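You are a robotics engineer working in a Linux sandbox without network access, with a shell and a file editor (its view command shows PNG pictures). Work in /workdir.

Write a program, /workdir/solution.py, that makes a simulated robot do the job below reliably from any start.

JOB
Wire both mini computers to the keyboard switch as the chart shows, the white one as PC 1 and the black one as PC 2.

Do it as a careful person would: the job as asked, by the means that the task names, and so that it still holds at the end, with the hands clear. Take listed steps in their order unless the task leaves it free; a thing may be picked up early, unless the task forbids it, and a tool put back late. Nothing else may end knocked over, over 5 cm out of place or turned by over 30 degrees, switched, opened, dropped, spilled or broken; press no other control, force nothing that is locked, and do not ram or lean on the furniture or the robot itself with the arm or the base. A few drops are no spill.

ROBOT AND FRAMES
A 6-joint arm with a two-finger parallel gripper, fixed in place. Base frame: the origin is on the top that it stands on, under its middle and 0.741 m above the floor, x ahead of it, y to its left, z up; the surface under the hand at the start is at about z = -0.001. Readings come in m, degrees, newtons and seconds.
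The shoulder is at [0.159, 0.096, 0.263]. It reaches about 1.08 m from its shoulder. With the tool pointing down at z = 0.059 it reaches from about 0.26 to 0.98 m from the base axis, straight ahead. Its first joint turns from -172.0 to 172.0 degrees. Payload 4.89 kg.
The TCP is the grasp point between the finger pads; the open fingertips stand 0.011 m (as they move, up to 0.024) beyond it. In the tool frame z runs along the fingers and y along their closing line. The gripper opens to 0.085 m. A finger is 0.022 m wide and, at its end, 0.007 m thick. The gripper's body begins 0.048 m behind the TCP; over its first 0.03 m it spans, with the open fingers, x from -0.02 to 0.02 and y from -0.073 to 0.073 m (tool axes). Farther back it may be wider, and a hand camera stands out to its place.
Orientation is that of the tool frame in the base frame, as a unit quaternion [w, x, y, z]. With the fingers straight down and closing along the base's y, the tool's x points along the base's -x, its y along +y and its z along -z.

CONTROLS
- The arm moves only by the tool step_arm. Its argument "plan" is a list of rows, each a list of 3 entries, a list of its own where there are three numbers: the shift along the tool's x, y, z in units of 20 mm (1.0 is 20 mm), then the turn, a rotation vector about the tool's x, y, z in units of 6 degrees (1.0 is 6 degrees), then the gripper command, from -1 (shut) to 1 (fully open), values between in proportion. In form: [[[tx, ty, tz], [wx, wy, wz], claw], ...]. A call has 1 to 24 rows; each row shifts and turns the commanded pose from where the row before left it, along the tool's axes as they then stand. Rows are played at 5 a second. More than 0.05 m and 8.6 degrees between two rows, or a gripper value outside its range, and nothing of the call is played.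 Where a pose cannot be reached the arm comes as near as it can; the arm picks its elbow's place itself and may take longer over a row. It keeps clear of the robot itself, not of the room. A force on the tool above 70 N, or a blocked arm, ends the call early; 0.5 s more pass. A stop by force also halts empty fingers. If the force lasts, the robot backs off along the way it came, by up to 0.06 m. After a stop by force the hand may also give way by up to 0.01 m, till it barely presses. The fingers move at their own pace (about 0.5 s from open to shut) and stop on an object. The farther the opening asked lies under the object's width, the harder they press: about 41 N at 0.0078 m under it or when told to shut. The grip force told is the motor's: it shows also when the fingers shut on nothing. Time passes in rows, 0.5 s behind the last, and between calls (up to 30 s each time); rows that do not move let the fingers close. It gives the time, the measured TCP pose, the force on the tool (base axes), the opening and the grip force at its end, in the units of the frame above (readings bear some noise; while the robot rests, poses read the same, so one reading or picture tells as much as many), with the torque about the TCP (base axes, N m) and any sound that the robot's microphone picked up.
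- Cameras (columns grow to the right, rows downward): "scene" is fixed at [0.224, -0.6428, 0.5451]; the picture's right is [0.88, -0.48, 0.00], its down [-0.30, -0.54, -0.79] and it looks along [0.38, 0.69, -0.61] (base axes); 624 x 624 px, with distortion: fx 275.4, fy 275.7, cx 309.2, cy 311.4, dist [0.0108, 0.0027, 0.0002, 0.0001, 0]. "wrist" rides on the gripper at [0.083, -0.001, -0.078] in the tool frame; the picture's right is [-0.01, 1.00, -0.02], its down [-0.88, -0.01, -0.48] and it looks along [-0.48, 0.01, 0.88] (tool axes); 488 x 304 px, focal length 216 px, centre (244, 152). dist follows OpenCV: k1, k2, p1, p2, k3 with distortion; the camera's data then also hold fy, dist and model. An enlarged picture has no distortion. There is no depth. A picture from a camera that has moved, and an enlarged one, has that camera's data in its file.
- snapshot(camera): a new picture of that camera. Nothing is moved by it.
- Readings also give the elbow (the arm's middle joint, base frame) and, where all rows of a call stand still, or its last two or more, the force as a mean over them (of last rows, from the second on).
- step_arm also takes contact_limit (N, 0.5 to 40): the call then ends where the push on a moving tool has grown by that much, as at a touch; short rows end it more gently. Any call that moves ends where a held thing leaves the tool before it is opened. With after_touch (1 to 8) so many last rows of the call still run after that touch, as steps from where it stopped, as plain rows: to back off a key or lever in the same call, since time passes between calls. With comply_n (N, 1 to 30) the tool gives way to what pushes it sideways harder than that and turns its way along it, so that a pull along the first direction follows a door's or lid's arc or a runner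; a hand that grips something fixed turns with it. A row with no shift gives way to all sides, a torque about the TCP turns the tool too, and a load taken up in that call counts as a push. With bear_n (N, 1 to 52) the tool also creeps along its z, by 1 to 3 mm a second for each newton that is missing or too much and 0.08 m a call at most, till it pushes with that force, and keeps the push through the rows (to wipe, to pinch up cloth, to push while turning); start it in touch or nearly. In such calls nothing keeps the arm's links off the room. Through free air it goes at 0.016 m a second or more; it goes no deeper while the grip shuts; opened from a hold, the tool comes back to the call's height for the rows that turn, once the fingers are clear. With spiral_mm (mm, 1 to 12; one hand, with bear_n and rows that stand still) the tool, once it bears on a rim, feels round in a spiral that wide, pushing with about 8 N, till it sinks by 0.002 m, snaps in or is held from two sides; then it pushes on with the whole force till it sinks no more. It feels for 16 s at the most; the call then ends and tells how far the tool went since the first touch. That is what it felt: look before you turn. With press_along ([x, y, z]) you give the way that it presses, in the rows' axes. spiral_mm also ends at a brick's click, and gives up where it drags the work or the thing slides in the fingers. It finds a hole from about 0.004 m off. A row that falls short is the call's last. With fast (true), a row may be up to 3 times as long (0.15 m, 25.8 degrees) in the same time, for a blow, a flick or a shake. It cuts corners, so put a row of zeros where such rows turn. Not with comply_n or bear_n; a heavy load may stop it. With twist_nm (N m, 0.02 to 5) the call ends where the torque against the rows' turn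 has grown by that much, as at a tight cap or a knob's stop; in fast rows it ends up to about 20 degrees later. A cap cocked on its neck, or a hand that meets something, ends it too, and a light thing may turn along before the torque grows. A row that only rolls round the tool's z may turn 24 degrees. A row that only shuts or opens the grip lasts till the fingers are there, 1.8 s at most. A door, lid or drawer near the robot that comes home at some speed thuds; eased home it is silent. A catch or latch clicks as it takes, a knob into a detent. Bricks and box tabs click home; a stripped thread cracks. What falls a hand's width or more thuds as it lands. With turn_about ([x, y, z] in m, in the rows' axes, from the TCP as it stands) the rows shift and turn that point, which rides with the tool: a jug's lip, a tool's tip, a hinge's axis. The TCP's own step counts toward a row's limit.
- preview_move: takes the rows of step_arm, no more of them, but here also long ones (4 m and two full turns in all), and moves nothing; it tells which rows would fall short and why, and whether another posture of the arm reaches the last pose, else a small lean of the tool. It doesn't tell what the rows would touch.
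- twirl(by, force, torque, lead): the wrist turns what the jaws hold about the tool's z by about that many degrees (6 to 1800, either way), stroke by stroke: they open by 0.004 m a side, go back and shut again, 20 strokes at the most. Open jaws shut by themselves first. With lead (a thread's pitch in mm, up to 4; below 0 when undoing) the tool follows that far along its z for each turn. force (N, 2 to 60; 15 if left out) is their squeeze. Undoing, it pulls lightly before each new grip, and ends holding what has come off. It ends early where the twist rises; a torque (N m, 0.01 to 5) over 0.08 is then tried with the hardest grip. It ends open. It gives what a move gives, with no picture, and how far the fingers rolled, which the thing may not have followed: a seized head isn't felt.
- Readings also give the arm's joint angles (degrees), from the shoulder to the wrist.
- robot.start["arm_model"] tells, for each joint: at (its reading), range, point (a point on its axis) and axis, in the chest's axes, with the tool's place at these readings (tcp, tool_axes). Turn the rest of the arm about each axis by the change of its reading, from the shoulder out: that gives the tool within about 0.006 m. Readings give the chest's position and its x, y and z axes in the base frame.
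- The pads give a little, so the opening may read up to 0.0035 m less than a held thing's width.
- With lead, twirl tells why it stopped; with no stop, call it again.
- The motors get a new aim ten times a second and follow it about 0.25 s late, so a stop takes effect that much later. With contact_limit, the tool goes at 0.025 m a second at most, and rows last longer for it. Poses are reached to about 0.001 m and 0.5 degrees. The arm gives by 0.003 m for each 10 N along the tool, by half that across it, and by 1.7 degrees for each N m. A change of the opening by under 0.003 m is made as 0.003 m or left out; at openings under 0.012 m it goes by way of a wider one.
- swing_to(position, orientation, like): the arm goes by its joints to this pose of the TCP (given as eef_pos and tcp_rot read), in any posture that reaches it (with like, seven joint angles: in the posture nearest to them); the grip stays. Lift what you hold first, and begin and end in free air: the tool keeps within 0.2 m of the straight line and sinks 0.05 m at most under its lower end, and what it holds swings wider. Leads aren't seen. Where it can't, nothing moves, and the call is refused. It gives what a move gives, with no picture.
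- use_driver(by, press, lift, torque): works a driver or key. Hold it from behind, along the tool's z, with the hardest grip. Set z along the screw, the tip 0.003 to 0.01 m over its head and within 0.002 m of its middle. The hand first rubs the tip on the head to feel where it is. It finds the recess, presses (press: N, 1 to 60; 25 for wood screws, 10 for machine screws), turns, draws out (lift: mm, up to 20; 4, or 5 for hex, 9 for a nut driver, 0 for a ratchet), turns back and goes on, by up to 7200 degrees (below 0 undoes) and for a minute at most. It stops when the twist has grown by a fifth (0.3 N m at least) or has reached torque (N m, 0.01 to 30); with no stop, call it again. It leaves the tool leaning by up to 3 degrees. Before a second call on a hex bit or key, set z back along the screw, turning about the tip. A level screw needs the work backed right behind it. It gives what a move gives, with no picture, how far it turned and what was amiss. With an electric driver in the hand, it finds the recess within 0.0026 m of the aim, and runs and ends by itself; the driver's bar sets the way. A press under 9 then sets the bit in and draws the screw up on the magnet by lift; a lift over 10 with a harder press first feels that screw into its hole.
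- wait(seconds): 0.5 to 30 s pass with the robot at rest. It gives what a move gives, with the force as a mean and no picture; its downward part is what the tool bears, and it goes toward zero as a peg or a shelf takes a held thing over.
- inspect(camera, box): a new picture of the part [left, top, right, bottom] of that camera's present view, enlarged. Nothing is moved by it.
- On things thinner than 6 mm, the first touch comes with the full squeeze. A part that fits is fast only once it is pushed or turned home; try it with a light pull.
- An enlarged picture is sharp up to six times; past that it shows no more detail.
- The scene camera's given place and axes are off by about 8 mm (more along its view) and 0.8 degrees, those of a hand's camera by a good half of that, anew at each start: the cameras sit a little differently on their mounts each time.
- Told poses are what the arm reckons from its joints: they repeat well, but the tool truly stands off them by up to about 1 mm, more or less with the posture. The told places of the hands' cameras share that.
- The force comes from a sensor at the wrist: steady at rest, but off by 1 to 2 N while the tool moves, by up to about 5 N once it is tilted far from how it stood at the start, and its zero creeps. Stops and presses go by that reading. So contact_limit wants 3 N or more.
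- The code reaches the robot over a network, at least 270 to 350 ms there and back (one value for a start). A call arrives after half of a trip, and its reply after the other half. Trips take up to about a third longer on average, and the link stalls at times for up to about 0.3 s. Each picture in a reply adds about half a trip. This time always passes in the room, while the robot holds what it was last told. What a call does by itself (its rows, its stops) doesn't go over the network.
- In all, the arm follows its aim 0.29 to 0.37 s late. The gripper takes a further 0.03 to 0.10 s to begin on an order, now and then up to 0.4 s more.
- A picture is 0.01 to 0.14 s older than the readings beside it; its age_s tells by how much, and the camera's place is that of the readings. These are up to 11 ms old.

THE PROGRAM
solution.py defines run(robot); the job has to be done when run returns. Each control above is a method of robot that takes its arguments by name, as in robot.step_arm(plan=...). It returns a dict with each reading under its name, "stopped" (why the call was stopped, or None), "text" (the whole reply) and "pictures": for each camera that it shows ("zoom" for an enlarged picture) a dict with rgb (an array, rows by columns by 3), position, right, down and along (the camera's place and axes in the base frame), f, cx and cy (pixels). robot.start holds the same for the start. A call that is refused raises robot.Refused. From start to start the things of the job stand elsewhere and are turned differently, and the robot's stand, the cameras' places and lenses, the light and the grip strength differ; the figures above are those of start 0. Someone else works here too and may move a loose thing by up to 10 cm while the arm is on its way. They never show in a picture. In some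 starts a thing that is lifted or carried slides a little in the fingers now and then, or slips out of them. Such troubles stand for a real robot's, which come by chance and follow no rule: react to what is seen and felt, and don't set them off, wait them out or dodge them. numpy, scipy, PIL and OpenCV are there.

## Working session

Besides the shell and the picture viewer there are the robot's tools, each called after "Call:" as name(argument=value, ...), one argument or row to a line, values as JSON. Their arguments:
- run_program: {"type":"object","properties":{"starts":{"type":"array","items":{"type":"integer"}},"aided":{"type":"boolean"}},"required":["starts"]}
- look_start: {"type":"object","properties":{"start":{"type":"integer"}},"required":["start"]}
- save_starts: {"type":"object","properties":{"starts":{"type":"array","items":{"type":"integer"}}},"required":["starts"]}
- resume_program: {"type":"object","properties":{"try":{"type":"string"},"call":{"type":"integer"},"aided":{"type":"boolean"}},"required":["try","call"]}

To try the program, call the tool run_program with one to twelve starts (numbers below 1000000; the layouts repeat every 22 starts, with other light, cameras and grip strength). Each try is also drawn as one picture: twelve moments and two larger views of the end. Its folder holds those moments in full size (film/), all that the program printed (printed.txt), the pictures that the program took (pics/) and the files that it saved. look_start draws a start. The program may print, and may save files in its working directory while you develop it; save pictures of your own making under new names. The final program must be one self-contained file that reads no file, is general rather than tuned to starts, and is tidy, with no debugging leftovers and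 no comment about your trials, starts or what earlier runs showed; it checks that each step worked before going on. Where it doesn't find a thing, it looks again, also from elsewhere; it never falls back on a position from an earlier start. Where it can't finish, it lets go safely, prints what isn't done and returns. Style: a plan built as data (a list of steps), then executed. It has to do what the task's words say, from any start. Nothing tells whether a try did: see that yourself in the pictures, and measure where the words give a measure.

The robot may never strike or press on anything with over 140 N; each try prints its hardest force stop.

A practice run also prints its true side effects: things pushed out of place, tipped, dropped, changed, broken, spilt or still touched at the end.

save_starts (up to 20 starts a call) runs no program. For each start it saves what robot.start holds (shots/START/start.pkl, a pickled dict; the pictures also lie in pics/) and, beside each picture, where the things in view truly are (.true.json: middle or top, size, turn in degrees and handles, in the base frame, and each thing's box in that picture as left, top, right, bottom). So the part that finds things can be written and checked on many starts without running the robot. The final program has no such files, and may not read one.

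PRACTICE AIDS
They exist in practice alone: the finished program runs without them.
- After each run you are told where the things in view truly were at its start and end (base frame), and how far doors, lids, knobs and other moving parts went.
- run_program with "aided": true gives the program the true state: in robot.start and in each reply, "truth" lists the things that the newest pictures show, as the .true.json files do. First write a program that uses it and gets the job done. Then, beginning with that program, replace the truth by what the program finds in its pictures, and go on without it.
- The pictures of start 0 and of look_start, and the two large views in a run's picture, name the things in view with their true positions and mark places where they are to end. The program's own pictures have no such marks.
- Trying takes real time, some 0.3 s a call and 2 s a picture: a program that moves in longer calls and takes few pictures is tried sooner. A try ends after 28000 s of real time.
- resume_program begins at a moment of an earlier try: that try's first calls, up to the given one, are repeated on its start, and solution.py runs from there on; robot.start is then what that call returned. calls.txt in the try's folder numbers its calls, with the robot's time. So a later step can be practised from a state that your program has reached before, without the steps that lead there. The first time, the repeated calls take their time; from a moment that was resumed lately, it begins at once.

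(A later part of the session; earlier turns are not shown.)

```bash
cd /workdir/dev; cat p6_job.py
```

```text
# -------------------------------------------------------------------- hand
# A hold is the tool's pose in the frame of the plug that it takes.  A gap is
# how far a plug stands off its place in the socket.

LEANS = (12, 18, 24, 28, 32, 36, 40, 45, 50)
LEAST_ROOM = 0.003
STEADY_LEVER = 0.112
TIGHT_WRIST_DISTANCE = 0.17
ABOVE_CORDS = 0.055
CORD_REACH = 0.22
STAGING = (-0.07, 0, 0.02)
AIM_OFFSETS = ((0, 0), (0, -1.5), (0, 1.5), (1.8, 0), (-1.8, 0))
IN_MOUTH = 0.0065
ENTERED = 0.003
STIFFNESS = 3000
GIVE_PER_NEWTON = 0.045 * MM
MOST_GIVE = 0.0012
HARMLESS_TILT = 1.0
SNAG_FORCE = 8
SNAPPED_FORCE = 14
PROBING_FORCE = 14
HOME_FORCE = 55


def tip_corners(opening):
    half = np.array([FINGER_HALF_WIDTH, opening / 2 + FINGER_THICKNESS, 0])
    return box_corners(-half, half) + UP * FINGER_END


def tip_pose(frame, lean, opening, level):
    """The tool with its pads about a frame's origin and its lowest corner at a level."""
    axes = tool_axes(0, lean)
    pose = frame @ Pose((0.008 * axes[0, 2] - 0.0025, 0, 0) - axes[:, 2] * FINGER_END, axes)
    return pose.shifted(UP * (level - pose.out(tip_corners(opening))[:, 2].min()))


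def plain_hold(plug, lean):
    """The hold on a plug that was taken as it lay flat on the table."""
    return tip_pose(Pose(), lean, plug.size[1], -plug.size[2] / 2)


def diagonal_hold(plug, lean, side):
    """A hold on two opposite edges of a plug that stands free in a socket."""
    axes = turn([side * (heading_of(plug.size[1:]) - 2), 0, 0]) @ tool_axes(0, lean)
    return Pose(-axes[:, 2] * (FINGER_END - 0.008), axes)


def pushing_hold(plug, roll, lean):
    """The fingertips' front corners on the back of the body, either side of the sleeve."""
    axes = turn([roll, 0, 0]) @ tool_axes(0, lean)
    back = (-plug.size[0] / 2, 0, -0.5 * MM)
    return Pose(back - axes @ (FINGER_HALF_WIDTH, 0, FINGER_END), axes)


class Hand:
    """Picks plugs up, carries them and pushes them into sockets."""

    def __init__(self, arm, camera, bench):
        self.arm, self.camera, self.bench = arm, camera, bench
        self.plug = None
        self.hold = None
        self.held_width = None
        self.free_force = None

    def is_holding(self):
        return self.plug is not None and self.arm.opening > MM

    def reaches(self, pose, opening, approach=UP * ABOVE_CORDS):
        return all(self.arm.clearance(pose.shifted(approach * part), opening) > LEAST_ROOM
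                   for part in (0, 0.5, 1))

    def reaches_down(self, pose, opening):
        """Whether the hand can come down on a pose, with its fingertips passing the cases."""
        tips = self.bench.frame.into(pose.out(tip_corners(opening)))[:, :2]
        return (all(box_distance(tips, low[:2], high[:2]).min() > 0.002 for low, high in self.bench.cases())
                and self.reaches(pose, opening))

    def reaches_socket(self, socket, hold):
        home = Plug.seated(self.bench, socket)
        return all(self.reaches(home.pose @ hold, home.size[1] + 0.009, home.pose.axes @ approach)
                   for approach in (STAGING, (-0.015, 0, 0), (-0.01, 0, 0.025)))

    def leans_for(self, socket, hold_at=plain_hold):
        """The leans of the hand, the best first: upright, except near the base, where the
        folded arm is so stiff that it chatters in contact unless the wrist has some lever."""
        home, model = Plug.seated(self.bench, socket), self.arm.model

        def cost(lean):
            posture = model.posture(home.pose @ hold_at(home, lean))
            return (lean + 3000 * max(STEADY_LEVER - model.lever(posture, socket.pose.place), 0)
                    + 500 * max(TIGHT_WRIST_DISTANCE - posture[1], 0))

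        return sorted(LEANS, key=cost)

    def holds_for(self, socket):
        """The plain holds with which a plug can go into a socket."""
        holds = (plain_hold(Plug.seated(self.bench, socket), lean) for lean in LEANS)
        return [hold for hold in holds if self.reaches_socket(socket, hold)]

    def move(self, goal, step=0.01, **options):
        if not self.arm.slide(goal, step, **options):
            raise Failed("the hand met something or lost its load")
        self.arm.settle()

    def grip_at(self, goal, opening, to_table):
        """Comes down on a pose and shuts the fingers.  If they are to reach the table, they
        feel for it first; gives how much higher than expected it is."""
        arm, rise = self.arm, 0
        arm.grip(opening)
        arm.travel(goal.shifted(UP * ABOVE_CORDS))
        heights = np.append(np.linspace(ABOVE_CORDS, 0.003, 11)[1:],
                            np.arange(2, -4 if to_table else -0.1, -0.5) * MM)
        arm.follow([goal.shifted(UP * height) for height in heights], contact_limit=4)
        log('touch %.1f F%.1f' % ((arm.pose.place - goal.place)[2] / MM, arm.force[2]))  #DEV
        if (arm.pose.place - goal.place)[2] > 0.0025:
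            raise Failed("something lay under a finger")
        if to_table:
            rise = (arm.pose.place - goal.place)[2] + FINGER_ADVANCE
            arm.slide(goal.shifted(UP * (rise + 0.7 * MM)))
        arm.grip(0)
        arm.rest()
        return rise

    def pick(self, plug, goal, opening):
        """Takes a plug by its body and lifts it."""
        arm = self.arm
        rise = self.grip_at(goal, opening, to_table=True)
        log('grip rise %.1f F%.1f open %.1f (%.1f) %.0fN' % (rise / MM, arm.force[2], arm.opening / MM, plug.size[1] / MM, SPY.log[-1][2]['gripper_force']))  #DEV
        if not -0.0025 < arm.opening - plug.size[1] < 0.0012:
            raise Failed("the fingers did not close squarely on the plug")
        between = arm.pose.into(plug.pose.place + UP * rise) * (1, 0, 1)
        self.hold = Pose(between, goal.axes.T @ plug.pose.axes).inverse()
        self.plug, self.held_width = plug, arm.opening
        if abs(self.look_in_hand() or 0) > 0.003:
            self.plug = None
            raise Failed("the plug was not where it had been seen")
        depth = -self.bench.frame.into(plug.pose.place)[1]
        away = -toward(self.bench.inward) * np.clip(0.05 - depth, 0, 0.015)
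        self.move(arm.aim.shifted(UP * ABOVE_CORDS + away), contact_limit=SNAG_FORCE)

    def look_in_hand(self):
        """Corrects the hold from a picture; gives by how much, or None if the plug is hidden."""
        plug = replace(self.plug, pose=self.arm.pose @ self.hold.inverse())
        view = self.camera.picture(plug.surroundings(0.015))
        for slip in (0, 0.006, 0.011):
            pose, share = fit_plug([view], replace(plug, pose=plug.pose @ Pose((-slip, 0, 0))), (0,), beside_sleeve)
            dev_hand(self, view, plug, pose, share)  #DEV
            if share > 0.4:
                self.hold = pose.inverse() @ self.arm.pose
                return plug.pose.into(pose.place)[0]
        return None

    def carry_to(self, socket):
        """Brings the held plug before a socket and checks that it sits as it was taken."""
        home = Plug.seated(self.bench, socket).pose
        self.arm.travel(home @ self.hold.shifted(STAGING), 0.02, contact_limit=SNAG_FORCE)
        self.arm.rest()
        shift = self.look_in_hand()
        if shift is None or abs(shift) > 0.001:
            raise Failed("the plug slid in the fingers")

    def tare(self):
        self.arm.rest()
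        self.arm.heard.clear()
        self.free_force = self.arm.force

    def push(self, home, inward, gap):
        """Pushes straight toward a pose from a gap before it, giving way sideways: firmly once the
        plug has found the hole and until it snaps.  Then eases off; gives the gap that is left."""
        arm, straight, left, missing = self.arm, home, gap, PROBING_FORCE
        trace = ''  #DEV
        while missing > 1 and left > -0.003 and gap > -0.03:
            gap -= np.clip(missing / STIFFNESS, 0.001, 0.004 if left > IN_MOUTH else 0.0025)
            goal = home.shifted(-inward * gap)
            if not arm.follow(arm.line(arm.aim, goal, 0.0012) + [goal] * 3):
                break
            force = arm.force - self.free_force
            pushing, left = -force @ inward, (home.place - arm.pose.place) @ inward
            tilt = turn_between(arm.pose.axes, straight.axes)
            give = home.place - straight.place + (force + pushing * inward) * GIVE_PER_NEWTON
            home = Pose(straight.place + np.clip(give, -MOST_GIVE, MOST_GIVE),
                        home.axes @ turn(tilt - np.clip(tilt, -HARMLESS_TILT, HARMLESS_TILT)))
            wanted = PROBING_FORCE if self.plug and left > IN_MOUTH else HOME_FORCE
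            missing = (SNAPPED_FORCE if arm.snapped() else wanted) - pushing
            trace += ' %.1f/%.0f,%.0f,%.0f' % (left / MM, pushing, force @ np.cross(UP, inward), force[2]) + '*' * arm.snapped()  #DEV
        log('push' + trace)  #DEV
        arm.slide(Pose(home.place - inward * (left + 0.5 * MM), straight.axes), 0.003)
        return left

    def insert(self, socket):
        """Puts the held plug into a socket, feeling for the hole; tells whether it snapped."""
        arm, inward = self.arm, socket.pose.axes[:, 0]
        self.carry_to(socket)
        home = Plug.seated(self.bench, socket).pose @ self.hold
        left = gap = TONGUE + 0.002
        for offset in AIM_OFFSETS:
            aim = home.shifted(socket.pose.axes @ (0, *offset) * MM)
            for before in (gap + 0.005, gap):
                self.move(aim.shifted(-inward * before), 0.007)
            self.tare()
            if abs(arm.opening - self.held_width) > 0.8 * MM:
                break
            left = self.push(aim, inward, gap)
            log('at', np.round(Plug.seated(self.bench, socket).pose.into((arm.pose @ self.hold.inverse()).place) / MM, 1))  #DEV
            if left < IN_MOUTH:
                break
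        if not arm.snapped() and ((shift := self.look_in_hand()) is None or left - shift > ENTERED):
            self.move(arm.aim.shifted(-inward * 0.014), 0.002)
            self.move(home.shifted(socket.pose.axes @ STAGING))
            raise Failed("the plug did not go in")
        self.release(arm.opening + 0.009)
        return arm.snapped()

    def release(self, opening):
        """Opens the fingers a little and takes them out of the cords' reach.  If a cord is felt
        to hang in them, they open wide and turn to shed it."""
        arm = self.arm
        arm.grip(opening)
        self.plug = None
        arm.slide(arm.aim.shifted(unit(UP - arm.aim.axes[:, 2]) * 0.03), 0.008)
        rise = UP * max(self.bench.table + CORD_REACH - arm.aim.place[2], 0)
        outward = toward(arm.model.posture(arm.aim)[0])
        tops = (arm.aim.shifted(rise + outward * way) for way in (0, 0.02, 0.04, 0.07, 0.1))
        top = next((top for top in tops if arm.keeps_clear(arm.line(arm.aim, top, 0.02), 0.015)), arm.aim)
        for swing in (0, 30, -30, 60, -60):
            if arm.slide(top, 0.02, contact_limit=5):
                return
            log('snag', arm.force, arm.pose.place)  #DEV
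            slack = arm.aim.shifted(-UP * 0.015)
            arm.slide(slack)
            turned = Pose(slack.place, level_axes(swing) @ top.axes)
            if arm.clearance(turned, FULL_OPENING) > LEAST_ROOM:
                arm.grip(FULL_OPENING)
                arm.slide(turned, contact_limit=SNAG_FORCE)

    def take_from(self, socket, hold):
        """Draws the plug out of a socket with a new hold."""
        arm, plug = self.arm, Plug.seated(self.bench, socket)
        goal = plug.pose @ hold
        arm.grip(plug.size[1] + 0.014)
        arm.travel(goal.shifted(-goal.axes[:, 2] * 0.03))
        self.move(goal, 0.005, contact_limit=SNAG_FORCE)
        arm.grip(0)
        self.plug, self.hold = plug, plug.pose.inverse() @ arm.pose
        self.move(goal.shifted(plug.pose.axes @ (-0.022, 0, 0)), 0.0015)
        self.held_width = arm.opening
        self.move(goal.shifted(plug.pose.axes @ STAGING))
        arm.rest()
        self.look_in_hand()

    def press_home(self, socket):
        """Pushes on the back of a plug that is in its socket; tells whether it snapped."""
        arm, plug = self.arm, Plug.seated(self.bench, socket)
        inward, gap = socket.pose.axes[:, 0], TONGUE + 0.001
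        holds = (pushing_hold(plug, roll, lean)
                 for roll in (0, 10, -10, 20, -20, 30, -30) for lean in (25, 32, 40, 50))
        hold = next((hold for hold in holds if self.reaches_socket(socket, hold)), None)
        if hold is None:
            raise Failed("the back of the plug cannot be reached")
        behind = (plug.pose @ hold).shifted(-inward * gap)
        arm.grip(0.02)
        arm.travel(behind.shifted(UP * 0.025))
        self.move(behind, 0.005, contact_limit=SNAG_FORCE)
        arm.grip(0.009)
        self.tare()
        self.push(plug.pose @ hold, inward, gap)
        arm.slide(arm.aim.shifted(-inward * 0.003), 0.002)
        self.release(0.02)
        return arm.snapped()

    def put_down(self, goal):
        """Lays what is held down at a pose, or short of it if the cord allows no more."""
        arm = self.arm
        arm.follow(arm.route(goal.shifted(UP * ABOVE_CORDS), 0.02) or [], contact_limit=SNAG_FORCE)
        arm.slide(arm.aim.shifted(UP * (goal.place - arm.aim.place)[2]), 0.004, contact_limit=4)
        self.release(arm.opening + 0.012)


# ------------------------------------------------------------------ layout

CONNECTIONS = ({"the white computer", "PC 1"}, {"the black computer", "PC 2"})
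LEAD_AREA = ((-0.5, -0.38, 0.005), (0.55, 0.04, 0.005))
OVERVIEWS = ((0.02, 0, 0.55), (-0.1, 15, 0.55), (0.15, -12, 0.55), (0.02, 25, 0.6))
LEAST_VISIBLE_ROLL = 7
HANGING_STEPS = 14
BURIED = 0.025


class Layout:
    """Finds the leads, and keeps track of which plugs are in their sockets."""

    def __init__(self, arm, camera, bench):
        self.arm, self.camera, self.bench = arm, camera, bench
        self.partner = {a: b for a, b in itertools.permutations(bench.sockets, 2)
                        if a.colour == b.colour and {a.device, b.device} in CONNECTIONS}
        self.seated = {}
        self.home = set()
        self.loose = []
        self.overview = None

    def note_seated(self, socket):
        plug = self.seated[socket] = Plug.seated(self.bench, socket)
        self.arm.obstacles[socket] = (plug.pose, -plug.size / 2 - (SLEEVE, 0, 0), plug.size / 2)

    def note_empty(self, socket):
        self.seated.pop(socket, None)
        self.arm.obstacles.pop(socket, None)
        self.home.discard(socket)

    def gap_at(self, socket):
        """How far the plug in a socket stands off the front, or None if there is none."""
        plug = Plug.seated(self.bench, socket)
        for swing, slant in ((0, 8), (25, 25)):
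            self.camera.face(plug.pose.place, self.bench.inward + swing, slant, 0.24)
            view = self.camera.picture(plug.surroundings(0.015))
            pose, share = fit_plug([view], plug, (0, 1, 5), but_the_front)
            log('gap', np.round(plug.pose.into(pose.place) / MM, 1)[:2], round(share, 2), dev_truth(plug.pose))  #DEV
< truncated lines 318-486 >
...                     and np.linalg.norm(spot.place - plug.mate.tail) > CORD_LENGTH - SLACK)
                and any(self.hand.reaches((spot @ hold).shifted(-UP * 2 * MM), 0.04) for hold in holds))

    def free_spots(self, plug, socket):
        """Poses on the open table for a plug, the roomiest and nearest first."""
        overview, holds = self.layout.overview, self.hand.holds_for(socket)
        room, spots = self.layout.room_for(plug), []
        for back, aside in itertools.product(np.arange(0.07, 0.25, 0.015), np.arange(-0.3, 0.3, 0.015)):
            place = np.append(socket.pose.out((-back, aside, 0))[:2], self.bench.table + plug.size[2] / 2)
            spot = Pose(place, socket.pose.axes)
            body, *cord = overview.read(room, spot.out([(-0.02 * i, 0, 0) for i in range(5)]))
            way = np.linalg.norm(place - plug.pose.place) + np.linalg.norm(place - socket.pose.place)
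            path = [point for point in np.linspace(place, plug.pose.place, 80)
                    if np.linalg.norm(point - plug.pose.place) > 0.03]
            crosses = overview.read(overview.taken, path or [place]).max() > 0.5
            spots.append((0.05 * way + 0.015 * crosses - min(body, 0.035) - 0.5 * min(*cord, 0.012), spot))
        spots.sort(key=lambda pair: pair[0])
        return (spot for _, spot in spots if self.suits(spot, plug, holds))

    def set_aside(self, plug, socket, hold):
        """Lays the held plug on the open table, from a tilt if it has to tip over."""
        rolls = (45, -45) if plug.on_edge else (0, 25, -25)
        goals = (spot @ Pose(UP * (0.007 if roll else 0.0015), turn([roll, 0, 0])) @ hold
                 for spot in self.free_spots(plug, socket) for roll in rolls)
        beneath = self.arm.aim.shifted(-UP * ABOVE_CORDS)
        goal = next((goal for goal in goals if self.hand.reaches(goal, self.arm.opening + 0.012)), beneath)
        log('aside', np.round(self.bench.frame.into(goal.place)[:2], 3), 'beneath' * (goal is beneath))  #DEV
        self.hand.put_down(goal)

    def handles(self, plug, closeup):
        """Places at which a lead can be gripped to move its plug, from the plug outward.  Each
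        is its distance along the lead, its frame, the openings that fit and the fingers' level."""
        table, overview = self.bench.table, self.layout.overview
        level = Pose(plug.pose.place, level_axes(plug.pose.heading))
        behind = plug.size[0] / 2 + FINGER_HALF_WIDTH + 0.002
        if not closeup.covers(plug):
            yield 0, level, closeup.openings(level, plug.size[1], closeup.high), table + OVER_CORDS
            sleeve = level.shifted(-level.axes[:, 0] * behind)
            yield behind, sleeve, closeup.cord_openings(sleeve, plug.colour), table
        for index in range(2, int(0.6 * len(plug.cord))):
            frame = Pose(plug.cord[index], level_axes(heading_of(plug.cord[index - 1] - plug.cord[index + 1])))
            yield behind + index * CORD_STEP, frame, overview.cord_openings(frame, plug.colour), table

    def may_drag(self, plug, along, end):
        """Whether a point of a cord can be drawn to a pose, on the table and with slack."""
        taut = plug.mate.socket and np.linalg.norm(end.place - plug.mate.tail) > CORD_LENGTH - along - SLACK / 2
        return not taut and LEAD_AREA[0][1] < self.bench.frame.into(end.place)[1] < WORK_AREA[1][1]

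    def towing_ends(self, plug, socket, along, frame, room):
        """Where a point of the cord could be drawn to so that the plug follows into the open."""
        holds, ends = self.hand.holds_for(socket), []
        hanging = [point for seated in self.layout.seated.values() if seated.cord is not None
                   for point in seated.cord[:HANGING_STEPS]]
        for swing, way in itertools.product(range(-60, 61, 20), (0.03, 0.05, 0.07, 0.1, 0.13)):
            axes = level_axes(heading_of(plug.pose.place - frame.place) + swing)
            spot = Pose(plug.pose.place - axes[:, 0] * way, axes)
            end = Pose(np.append(spot.out((-along, 0, 0))[:2], frame.place[2]), axes)
            crosses = any(is_near(point, hanging, 0.01) for point in np.linspace(frame.place, end.place, 10))
            cost = (0.06 * way + 5e-5 * abs(swing) + 0.015 * crosses
                    - min(self.layout.overview.read(room, [spot.place])[0], 0.035))
            if self.may_drag(plug, along, end) and np.linalg.norm(end.place - frame.place) < LONGEST_TOW:
                ends.append((cost, spot, end))
        ends.sort(key=lambda option: option[0])
        return (end for _, spot, end in ends if self.suits(spot, plug, holds))

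    def parting_ends(self, plug, along, frame, room):
        """Where a point of the cord could be drawn to so that it parts from the other cords."""
        def roominess(end):
            return np.minimum(self.layout.overview.read(room, np.linspace(plug.tail, end.place, 12)), 0.025).sum()

        outward = heading_of(frame.place - plug.tail)
        ends = (frame.shifted(0.05 * toward(outward + swing)) for swing in range(-90, 91, 30))
        return sorted((end for end in ends if self.may_drag(plug, along, end)), key=roominess, reverse=True)

    def lead_grips(self, plug, socket, closeup):
        """Ways to move a plug that have not been tried: the handle's distance along the lead and
        its frame, the tool in that frame, the opening, and where the frame is to be drawn to."""
        room = self.layout.room_for(plug)
        for towing, (along, frame, openings, level) in itertools.product((True, False), self.handles(plug, closeup)):
            for opening, lean, facing in itertools.product(openings, (0, 15), (0, 180)):
                goal = tip_pose(frame @ Pose(axes=level_axes(facing)), lean, opening, level)
                if is_near(frame.place, self.moved_at, 0.012) or not self.hand.reaches_down(goal, opening):
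                    continue
                if along < STIFF_END:
                    ends = [frame @ Pose((-along, 0, 0))]
                elif towing:
                    ends = self.towing_ends(plug, socket, along, frame, room)
                else:
                    ends = self.parting_ends(plug, along, frame, room)
                grip = frame.inverse() @ goal
                end = next((end for end in ends if self.hand.reaches(end @ grip, opening)), None)
                if end is not None:
                    yield along, frame, grip, opening, end

    def free_up(self, plug, socket, closeup):
        """Moves a plug that cannot be taken as it lies to the open table."""
        hand, arm = self.hand, self.arm
        for along, frame, grip, opening, end in self.lead_grips(plug, socket, closeup):
            self.moved_at.append(frame.place)
            by_cord = along > STIFF_END
            log('free up', round(along, 3), np.round(self.bench.frame.into([frame.place, end.place])[:, :2].ravel(), 3))  #DEV
            if by_cord:
                _, around = self.layout.view_from_above(frame.place, (frame @ grip).heading)
                frame = around.centred_on_cord(frame, plug.colour)
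                opening = next(iter(around.cord_openings(frame, plug.colour)), None)
                if opening is None:
                    continue
            hand.grip_at(frame @ grip, opening, to_table=along > 0)
            if arm.opening < MM:
                raise Failed("the fingers missed the lead")
            hand.move((frame @ grip).shifted(UP * 0.012), 0.005)
            arm.slide((end @ grip).shifted(UP * 0.012), contact_limit=SNAG_FORCE)
            if by_cord:
                arm.slide(arm.aim.shifted(-UP * 0.009), 0.004, contact_limit=4)
                return hand.release(0.018)
            arm.slide(arm.aim.shifted(UP * (ABOVE_CORDS - 0.012)), contact_limit=SNAG_FORCE)
            return self.set_aside(plug, socket, grip.shifted((-along, 0, 0)))
        self.picked_at.clear()
        self.moved_at.clear()
        raise Failed("the plug cannot be freed")

    def fetch(self, socket, first):
        """Ends with the right plug for a socket in the hand, held so that it can go into first."""
        for _ in range(4):
            plug = self.layout.plug_for(socket)
            if plug is None:
                raise Failed("its plug was not found")
            closeup, seen = self.layout.look_closely(plug)
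            grasp = self.grasp_for(plug, first, closeup) if seen else None
            if not seen and not is_near(plug.pose.place, self.missed_at, 0.01):
                log('missed')  #DEV
                self.missed_at.append(plug.pose.place)
            elif grasp is None or is_near(plug.pose.place, self.picked_at, 0.003):
                self.free_up(plug, first, closeup)
            else:
                log('grasp', self.dev)  #DEV
                self.picked_at.append(plug.pose.place)
                self.hand.pick(plug, *grasp)
                self.picked_at.pop()
                if not plug.on_edge:
                    return plug
                self.set_aside(plug, first, self.hand.hold)
            self.layout.survey()
        raise Failed("the plug could not be brought into the open")

    def way_round(self, socket):
        """For a socket that the upright hand cannot reach: a free socket in which the plug
        can be taken anew, and the rolled hold for that."""
        spare = [other for other in self.bench.sockets if other.colour == socket.colour
                 and other not in self.layout.seated and self.hand.holds_for(other)]
        spare.sort(key=lambda other: np.linalg.norm(other.pose.place - socket.pose.place))
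        for other, side in itertools.product(spare, (1, -1)):
            for lean in self.hand.leans_for(socket, partial(diagonal_hold, side=side)):
                hold = diagonal_hold(Plug.seated(self.bench, socket), lean, side)
                if self.hand.reaches_socket(socket, hold) and self.hand.reaches_socket(other, hold):
                    log('diagonal', lean)  #DEV
                    return other, hold
        raise Failed("the hand cannot reach the socket")

    def move_aside(self, socket):
        """Step: lays the plug for a socket where no other lead will bury it."""
        self.set_aside(self.fetch(socket, socket), socket, self.hand.hold)

    def connect(self, socket):
        """Step: brings the right plug into a socket."""
        hand, layout = self.hand, self.layout
        if socket not in layout.seated:
            first, hold = (socket, None) if hand.holds_for(socket) else self.way_round(socket)
            plug = self.fetch(socket, first)
            try:
                snapped = hand.insert(first)
                if hold is not None:
                    hand.take_from(first, hold)
                    snapped = hand.insert(socket)
            except Failed:
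                if hand.is_holding():
                    self.set_aside(plug, first, hand.hold)
                else:
                    # A lost plug may have stayed in either socket; the next survey looks.
                    layout.note_seated(first)
                    layout.note_seated(socket)
                raise
            layout.note_seated(socket)
            if snapped:
                layout.home.add(socket)
        self.confirm(socket)

    def confirm(self, socket):
        """Step: makes sure that the plug in a socket is fully home."""
        layout = self.layout
        gap = layout.gap_at(socket)
        if gap is not None and gap < 0.0015 and socket in layout.home:
            return
        layout.note_empty(socket)
        if gap is None:
            raise Failed("the socket is empty")
        try:
            snapped = self.hand.press_home(socket)
        finally:
            layout.note_seated(socket)
        gap = layout.gap_at(socket)
        if gap is None or gap > (0.0015 if snapped else 0.0008):
            raise Failed("the plug is not fully home")
        layout.home.add(socket)

    def let_go(self):
        """Eases the hand off whatever it is at, lays down what it holds and lifts it clear."""
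        arm = self.arm
        arm.slide(arm.pose)
        if self.hand.is_holding():
            arm.slide(arm.aim.shifted(-UP * ABOVE_CORDS), 0.004, contact_limit=4)
        self.hand.release(max(arm.opening + 0.008, 0.02))


# -------------------------------------------------------------------- plan

TRIES = {"move_aside": 1, "connect": 6, "confirm": 1}
ROUNDS = 3


@dataclass(eq=False)
class Step:
    action: str
    socket: Socket
    failures: int = 0


def build_plan(layout):
    """A plug for each socket that has none yet, then a last check of them all."""
    sockets = layout.bench.sockets
    return ([Step(action, socket) for socket in sockets if socket not in layout.home
             for action in ("move_aside", "connect")] + [Step("confirm", socket) for socket in sockets])


def next_step(plan, wiring):
    """The plugs may go in in any order, so the way that the leads now lie decides it.  A plug
    is moved aside only if the next connection would bury it."""
    steps = {action: [step for step in plan if step.action == action] for action in TRIES}
    if not steps["connect"]:
        return next(iter(steps["confirm"]), None)
    wiring.layout.survey()
    log('order', ' '.join('%d:%.2f' % (wiring.bench.sockets.index(step.socket), wiring.hindrance(step.socket)) for step in steps["connect"]))  #DEV
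    best = min(steps["connect"], key=lambda step: wiring.hindrance(step.socket) + 0.1 * step.failures ** 2)
    buried = wiring.layout.buried_by(best.socket)
    return next((step for step in steps["move_aside"] if step.socket in buried), best)


def execute(plan, wiring):
    while (step := next_step(plan, wiring)) is not None:
        try:
            log('==', step.action, step.socket)  #DEV
            getattr(wiring, step.action)(step.socket)
        except Failed as reason:
            print(f"{step.socket}: {reason}")
            log('!!', reason)  #DEV
            wiring.let_go()
            step.failures += 1
            if step.failures < TRIES[step.action]:
                continue
        plan.remove(step)


def run(robot):
    arm = Arm(robot)
    camera = HandCamera(robot, arm)
    bench = measure_bench(arm, camera)
    if bench is None:
        print("Not done: nothing is wired, as the devices could not be found and measured.")
        return
    dev_bench(bench, camera)  #DEV
    wiring = Wiring(arm, camera, bench)
    for _ in range(ROUNDS):
        try:
            execute(build_plan(wiring.layout), wiring)
        except Failed as reason:
            print(f"The leads could not be looked at: {reason}")
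        wiring.let_go()
        left_open = [str(socket) for socket in bench.sockets if socket not in wiring.layout.home]
        if not left_open:
            dev_end(wiring)  #DEV
            print("Done: all eight plugs are home.")
            return
    dev_end(wiring)  #DEV
    print(f"Not done: {', '.join(left_open)}.")
```

```bash
cd /workdir/dev; sed -n 316,490p p6_job.py
```

```text
            pose, share = fit_plug([view], plug, (0, 1, 5), but_the_front)
            log('gap', np.round(plug.pose.into(pose.place) / MM, 1)[:2], round(share, 2), dev_truth(plug.pose))  #DEV
            if share > 0.5:
                return -plug.pose.into(pose.place)[0]
        return None

    def may_pair(self, plug, mate):
        if plug.socket and (mate.socket or self.partner[plug.socket] in self.seated):
            return self.partner[plug.socket] is mate.socket
        return True

    def survey(self):
        """Finds all eight plugs and their cords, looking from elsewhere if need be."""
        bench = self.bench
        halves = [box_corners((left, -0.35, 0), (right, 0.02, 0))
                  for left, right in ((LEAD_AREA[0][0], 0.05), (0, LEAD_AREA[1][0]))]
        missing, self.loose = list(PLUG_BODIES), []
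        for along, slant, distance in OVERVIEWS:
            self.camera.face(bench.frame.out((along, -0.16, 0)), bench.inward, slant, distance)
            self.arm.grip(FULL_OPENING)
            views = [self.camera.picture(bench.frame.out(half)) for half in halves]
            overview = self.overview = TableMap(bench, views, LEAD_AREA, 1.5 * MM)
            for socket, plug in list(self.seated.items()):
                if not overview.shows(plug) and self.gap_at(socket) is None:
                    self.note_empty(socket)
            for colour in list(missing):
                seated = [plug for plug in self.seated.values() if plug.colour == colour]
                loose = overview.loose_plugs(colour, seated)[:4 - len(seated)]
                if len(seated + loose) == 4:
                    overview.pair_up(seated + loose, self.may_pair)
                    self.loose += loose
                    missing.remove(colour)
                dev_survey(self, seated + loose)  #DEV
            if not missing:
                break
        self.overview.mark_tongues(self.loose)

    def plug_for(self, socket):
        """The far end of the lead in the partner socket; else, of the free lead on the
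        socket's side, the end that leaves its loop uncrossed.  None if it was not found."""
        partner = self.partner[socket]
        plugs = [plug for plug in self.loose if plug.colour == socket.colour
                 and plug.mate.socket is (partner if partner in self.seated else None)]
        if len(plugs) < 2:
            return next(iter(plugs), None)
        right = self.bench.frame.axes[:, 0]
        side = self.bench.frame.into(socket.pose.place)[0]
        plug = max(plugs, key=lambda plug: side * (plug.pose.place + plug.mate.pose.place) @ right)
        anticlockwise = np.cross(plug.cord, np.roll(plug.cord, -1, axis=0))[:, 2].sum() > 0
        on_left = (partner.pose.place - socket.pose.place) @ right > 0
        return plug if anticlockwise == on_left else plug.mate

    def waiting(self):
        """The loose plugs, by their sockets."""
        plugs = {socket: self.plug_for(socket) for socket in self.bench.sockets if socket not in self.seated}
        return {socket: plug for socket, plug in plugs.items() if plug is not None}

    def course(self, plug, socket):
        """Where a plug and the near half of its cord will be once it is in a socket."""
        home = Plug.seated(self.bench, socket)
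        return np.vstack([home.pose.place, loop_between(home, plug.mate)[:16]])

    def room_for(self, plug):
        return self.overview.room_for(plug, [self.course(other, socket)
                                             for socket, other in self.waiting().items() if other is not plug])

    def buried_by(self, socket):
        """The sockets whose loose plugs would come to lie under the lead for a socket."""
        waiting = self.waiting()
        course = self.course(waiting.pop(socket), socket)[:, :2] if socket in waiting else []
        return [other for other, plug in waiting.items() if is_near(plug.pose.place[:2], course, BURIED)]

    def disturbance(self, plug, socket):
        """How much the other loose plugs would be swept or covered if one went to a socket."""
        home = Plug.seated(self.bench, socket)
        before, after = loop_between(plug, plug.mate), loop_between(home, plug.mate)
        swept = np.linspace(before, after, 8)[1:, 8:24].reshape(-1, 3)

        def nearness(other, points, radius):
            return max(1 - np.linalg.norm((points - other.pose.place)[:, :2], axis=1).min() / radius, 0)

        return sum(3 * nearness(other, after[:16], 0.045) + nearness(other, swept, 0.03)
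                   + 5 * nearness(other, np.array([home.pose.place, home.tail]), 0.07)
                   for other in self.loose if other is not plug)

    def view_from_above(self, place, heading, aside=0):
        """A picture of the table about a place, and the map of it."""
        bench = self.bench
        heading = bench.inward + np.clip(wrap(heading - bench.inward), -60, 60)
        self.camera.face(place + aside, heading, 0, 0.2, sight=24)
        view = self.camera.picture(Pose(place, level_axes(heading)).out(strips(-0.045, 0.045, 0.04, 0.04)))
        middle = np.append(bench.frame.into(place)[:2], 0.002)
        return view, TableMap(bench, [view], (middle - (0.06, 0.06, 0), middle + (0.06, 0.06, 0)), MM)

    def look_closely(self, plug):
        """Measures a loose plug's place and tilt from beside and above.  Gives the map about it,
        and whether the plug could be seen there."""
        place = plug.pose.place
        right, inward, _ = self.bench.frame.axes.T
        aside = toward(plug.pose.heading + 90) * 0.13
        aside *= np.sign(aside @ (right * np.sign(0.2 - self.bench.frame.into(place)[0]) - 8 * inward))
        (side, side_map), (top, closeup) = (self.view_from_above(place, plug.pose.heading, shift)
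                                            for shift in (aside, 0))
        closeup.mark_hanging(side_map)
        closeup.mark_tongues(other for other in self.loose if other is not plug)
        seen = next((seen for seen in closeup.loose_plugs(plug.colour, self.seated.values())
                     if np.linalg.norm(seen.pose.place - place) < 0.014), None)
        if seen is None:
            return closeup, False
        plug.size = seen.size
        plug.pose, _ = fit_plug([top], seen, (0, 1, 5))
        tilted, share = fit_plug([side, top], plug, range(6))
        dev_close(self, plug, seen, tilted, share, closeup)  #DEV
        if abs(turn_between(plug.pose.axes, tilted.axes)[0]) < LEAST_VISIBLE_ROLL:
            tilted, share = fit_plug([side, top], plug, (0, 1, 2, 4, 5))
        rise = tilted.place[2] - plug.pose.place[2]
        if share > 0.6 and rise > -2 * MM and (tilted.axes[2, 2] < np.cos(np.radians(2)) or rise > 1.5 * MM):
            plug.pose = tilted
        return closeup, True


# ------------------------------------------------------------------ wiring

WORK_AREA = ((-0.32, -0.26, -1), (0.42, -0.06, 1))
OVER_CORDS = 0.005
SLACK = 0.06
STIFF_END = 0.035
LONGEST_TOW = 0.135


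class Wiring:
    """Carries out the steps of the plan."""

    def __init__(self, arm, camera, bench):
        self.arm, self.bench = arm, bench
        self.hand = Hand(arm, camera, bench)
        self.layout = Layout(arm, camera, bench)
        self.missed_at = []
        self.picked_at = []
        self.moved_at = []

    def grasp_for(self, plug, socket, closeup):
        """Tool pose and opening that take a plug as it lies so that it can go into a socket."""
        if plug.pose.axes[2, 2] < np.cos(np.radians(18)) or closeup.covers(plug):
            return None
        for opening in closeup.openings(plug.pose, plug.size[1]):
            for lean in self.hand.leans_for(socket):
                goal = tip_pose(plug.pose, lean, opening, self.bench.table)
                if self.hand.reaches_down(goal, opening) and (
                        plug.on_edge or self.hand.reaches_socket(socket, plug.pose.inverse() @ goal)):
                    self.dev = 'L%d g%.1f' % (lean, (opening - plug.size[1]) * 500)  #DEV
                    return goal, opening
        return None

    def hindrance(self, socket):
        """Low for a socket that is best served next: its plug lies free, its cord will lie on
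        no other plug, or it needs the room that later plugs will take."""
        plug = self.layout.plug_for(socket)
        if plug is None:
            return 0 if socket in self.layout.seated else 20
        if not self.hand.holds_for(socket):
            return -5
        blocked = self.grasp_for(plug, socket, self.layout.overview) is None
        depth = -self.bench.frame.into(plug.pose.place)[1]
        return self.layout.disturbance(plug, socket) + 0.7 * blocked + depth

    def suits(self, spot, plug, holds):
        """Whether a plug could lie at a pose and be taken from there with one of the holds."""
        return (box_distance(self.bench.frame.into(spot.place), *WORK_AREA) < 0
                and not (plug.mate.socket
                         and np.linalg.norm(spot.place - plug.mate.tail) > CORD_LENGTH - SLACK)
                and any(self.hand.reaches((spot @ hold).shifted(-UP * 2 * MM), 0.04) for hold in holds))

    def free_spots(self, plug, socket):
        """Poses on the open table for a plug, the roomiest and nearest first."""
```

```bash
cd /workdir/dev; cut -c1-260 ../runs/031_start21/out.txt | head -120; ls ../runs/031_start21
```

```text
[3 7] title 0.15
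[5 18] title 0.42
[7 28] title 0.83
[64 108] bench [ 0.4386 -0.0544 -0.005 ] 0.43 0.9406 [-0.84 -0.77  5.45  0.04 -0.38  0.12]
[69 117] survey 1.37(5/50) 1.35(5/64) 1.35(7/49) 1.28(7/61)
[69 117] survey 1.37(6/5) 1.34(2/9) 1.32(6/8) 1.32(2/6)
[69 117] order 0:-5.00 1:2.83 2:1.60 3:0.14 4:0.10 5:1.27 6:2.18 7:2.12
[69 117] == connect the video socket of the white computer
[69 117] diagonal 32
[75 132] close [-0.242 -0.192] -57 1.39 0.92 dz 0.2 [2.3 0.2 0.1] T[-1.4 -0.3 -0.6] y0 t90
[75 132] free up 0 [-0.242 -0.192 -0.242 -0.192]
[78 145] touch 0.7 F-0.3
[83 153] aside [-0.228 -0.153] 
[94 182] survey 1.36(4/48) 1.34(5/64) 1.25(3/56) 1.24(3/45)
[94 182] survey 1.37(6/6) 1.35(3/9) 1.32(3/5) 1.30(6/9)
[100 194] close [-0.24  -0.158] -19 1.39 0.91 dz -0.0 [2.5 0.3 0.1] T[-0.8  0.7 -0.6] y0 t90
[100 194] grasp L45 g4.0
[103 205] touch -0.5 F2.0
[106 209] grip rise 0.1 F1.3 open 19.6 (19.8) 90N
[107 209] hand -0.11 0.91 T[-0.4 -0.1 -0.8] y0 t90
[111 223] hand -0.01 0.95 T[-0.9 -0.  -0.4] y-0 t90
[121 244] push 8.0/2,-0,1 5.9/9,1,2 4.7/11,3,2 0.8/11,3,2* 0.7/10,1,2* -0.0/13,0,2* -0.0/15,1,1*
[122 246] at [-0.2  0.2  0.4]
[130 267] heard: pop
[133 270] hand -0.13 0.79 T[-0.8  0.1 -0.1] y-0 t90
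[136 281] hand 0.04 0.79 T[-1.1  0.1 -0.2] y-0 t90
[141 292] stopped: stopped in row 7: the force on the tool passed its limit at 74 N (the readings are from af [-0.3, -3.1, -4.3]
[141 292] push 7.0/2,0,-4
[142 294] stopped: stopped in row 1: the force on the tool passed its limit at 70 N (the readings are from af [-8.0, 1.1, -39.3]
[142 294] at [-4.2  0.8 -0.2]
[143 295] stopped: stopped in row 1: the force on the tool passed its limit at 70 N (the readings are from af [5.4, -6.0, 19.3]
[143 295] aside [-0.148 -0.079] 
[148 308] !! the hand met something or lost its load
[157 321] survey 1.35(5/47) 1.32(3/62) 1.32(5/62) 1.04(3/43)
[157 321] survey 1.35(6/6) 1.34(2/8) 1.31(2/6) 1.31(6/9)
[157 321] order 0:-5.00 1:4.82 2:1.24 3:0.14 4:0.10 5:1.27 6:2.18 7:2.12
[157 321] == connect the video socket of the white computer
[157 321] diagonal 32
[163 335] missed
[168 343] survey 1.34(5/47) 1.33(3/62) 1.32(5/62) 1.06(3/43)
[168 343] survey 1.36(6/6) 1.33(3/9) 1.32(6/9) 1.31(3/6)
[174 356] free up 0.163 [-0.248 -0.172 -0.158 -0.216]
[180 370] touch 0.2 F1.1
[194 400] survey 1.36(4/46) 1.32(5/60) 1.31(3/50) 1.21(3/36)
[194 400] survey 1.35(6/6) 1.35(2/9) 1.32(6/9) 1.31(3/6)
[200 413] close [-0.231 -0.082] 9 1.35 0.79 dz -0.1 [-2.7  0.6  0.1] T[-0.9  0.9 -0.6] y-0 t90
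[200 413] grasp L36 g6.0
[204 423] short chest axes: [[1.0, 0.0, 0.0], [0.0, 1.0, 0.0], [0.0, 0.0, 1.0]]
stops so far: 4, the hardest at 74 N
[204 423] touch 20.5 F0.2
[204 423] !! something lay under a finger
[213 441] survey 1.36(4/46) 1.33(5/60) 1.31(3/50) 1.23(2/36)
[213 441] survey 1.35(6/6) 1.33(3/8) 1.32(6/9) 1.32(3/6)
[213 441] order 0:-5.00 1:8.14 2:0.72 3:0.14 4:0.10 5:1.27 6:2.18 7:2.12
[213 441] == connect the video socket of the white computer
[213 441] diagonal 32
[219 455] close [-0.231 -0.082] 9 1.35 0.81 dz 0.2 [-2.2 -0.   0.1] T[-0.9  0.8 -0.6] y-0 t90
[219 455] free up 0.043 [-0.222 -0.12  -0.25  -0.224]
[225 469] touch -0.0 F0.5
[239 499] survey 1.36(4/47) 1.33(3/59) 1.33(5/61) 1.18(2/42)
[239 499] survey 1.35(6/6) 1.35(3/9) 1.32(6/9) 1.31(2/6)
[245 512] close [-0.258 -0.178] 7 1.39 0.92 dz -0.2 [2.6 0.2 0.1] T[-1.2  1.  -0.6] y-0 t90
[245 512] grasp L36 g6.0
[248 521] touch -0.7 F0.8
[251 525] grip rise -0.1 F0.8 open 19.6 (19.8) 91N
[252 525] hand 0.08 0.91 T[-1.3  0.2 -0.6] y1 t90
[256 540] hand -0.13 0.95 T[-0.9  0.  -0.2] y1 t90
[265 559] push 7.7/2,-0,-0 5.8/10,3,-2 4.0/11,3,-2 0.2/11,2,1* 0.0/11,3,-1* 0.0/14,3,1*
[266 561] at [-0.2 -0.1  0.1]
[274 582] heard: pop
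[277 585] hand 0.18 0.79 T[-0.7  0.3 -0. ] y-0 t91
[280 596] hand -0.16 0.71 T[-1.6  0.   0. ] y-0 t91
[288 614] push 7.0/2,-0,0 5.4/8,4,-0 4.1/11,4,-1 0.9/11,3,-1 -0.7/14,4,-1*
[289 615] at [ 0.5  0.3 -0.8]
[295 629] gap [ 1.1 -0.2] 0.91 T[-0.8  0.4 -0.9] y-0 t91
[300 636] survey S(2/41) 1.33(4/44) 1.32(3/61) 1.32(5/59)
[300 636] survey 1.34(2/9) 1.31(6/5) 1.31(6/9) 1.31(2/5)
[300 636] order 1:1.98 2:1.56 3:0.14 4:0.10 5:1.27 6:2.18 7:2.13
[300 636] == connect the video socket of PC 2
[306 649] close [ 0.033 -0.104] 1 1.36 0.92 dz 0.9 [3.1 4.2 0.3] T[-1.4  0.7  0.4] y-0 t87
[306 649] grasp L12 g6.0
[309 659] touch -0.9 F0.1
[312 663] grip rise -0.3 F-0.1 open 19.6 (19.8) 91N
[313 663] hand 0.68 0.95 T[-1.   0.1 -0.7] y-0 t88
[317 670] hand 0.31 0.90 T[-1.5 -0.5 -0.5] y-1 t91
[325 688] push 6.6/2,0,-0 4.8/8,4,0 3.2/12,3,0 3.0/18,3,-1 -1.1/15,3,2*
[326 690] at [0.8 0.7 0. ]
[332 702] gap [ 0.5 -0.3] 0.91 T[-0.7 -0.  -0.6] y-0 t91
[337 709] survey S(2/42) S(7/60) 1.33(6/44) 1.33(3/62)
[337 709] survey 1.35(5/5) 1.34(2/7) 1.32(6/8) 1.31(2/6)
[337 709] order 1:1.98 2:1.56 3:0.14 5:1.04 6:2.12 7:1.75
[337 709] == connect the USB socket of PC 1
[343 722] close [-0.018 -0.138] 33 1.39 0.90 dz 2.7 [-2.3 10.8  0.1] T[-1.7  1.   2.3] y-0 t79
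[343 722] grasp L32 g6.0
[346 732] touch -0.5 F0.9
[349 736] grip rise 0.1 F0.3 open 16.0 (16.0) 90N
[350 736] hand 0.17 0.93 T[-0.9 -0.2 -1. ] y-0 t80
[354 745] hand 0.09 0.86 T[-1.4  0.4 -0.9] y-1 t90
[364 766] push 7.1/3,0,3 5.6/11,4,3 4.3/11,3,2 1.1/10,2,2* 1.0/11,1,2* -0.2/11,0,1* -0.3/14,1,1*
[365 768] at [0.1 0.4 0.8]
[371 781] gap [ 0.3 -0.4] 0.89 T[-1.3  0.7 -0.4] y-0 t90
[376 787] survey S(2/42) S(4/56) 1.33(3/62) 1.32(3/40)
[376 787] survey S(6/59) 1.36(5/42) 1.34(3/47) 1.34(2/63)
[376 787] order 1:1.94 2:0.58 5:0.58 6:2.11 7:1.76
[376 787] == connect the video socket of PC 1
[382 800] close [-0.168 -0.049] 5 1.39 0.91 dz 0.7 [ 2.  -0.   0.1] T[-0.8  1.3 -0.6] y0 t90
[382 800] grasp L36 g6.0
[385 809] touch -0.6 F0.9
[388 814] grip rise 0.0 F0.4 open 19.6 (19.8) 91N
[389 814] hand 0.05 0.95 T[-0.9  0.1 -0.7] y0 t90
[393 824] hand 0.08 0.86 T[-1.1 -0.2 -0.4] y0 t90
[401 842] push 7.8/3,-0,0 6.4/8,1,-1 4.7/12,4,2 4.4/18,4,1 -0.1/16,3,-1*
[402 843] at [-0.2  0.3  0.3]
[408 856] gap [ 0.6 -0.4] 0.91 T[-1.1  0.3 -0.3] y-0 t90
[413 863] survey S(2/23) S(4/43) S(3/59) 1.32(3/25)
[413 863] survey S(6/57) 1.35(3/47) 1.32(2/64) 1.31(7/43)
[413 863] order 1:0.11 5:0.58 6:2.13 7:1.69
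[413 863] == connect the USB socket of the white computer
[419 876] close [-0.121 -0.113] 42 1.37 0.89 dz 0.2 [-3.1 -0.1 -0. ] T[-0.5  1.  -0.7] y0 t90
[419 876] grasp L45 g6.0
bench.pkl
calls.txt
close075.png
close100.png
close200.png
close219.png
close245.png
close306.png
close343.png
close382.png
close419.png
close458.png
close496.png
close534.png
film
film.png
log.pkl
map069.png
map094.png
map157.png
map168.png
map194.png
map213.png
map239.png
map300.png
map337.png
map376.png
map413.png
map452.png
map490.png
map528.png
out.txt
pics
printed.txt
solution.py
```

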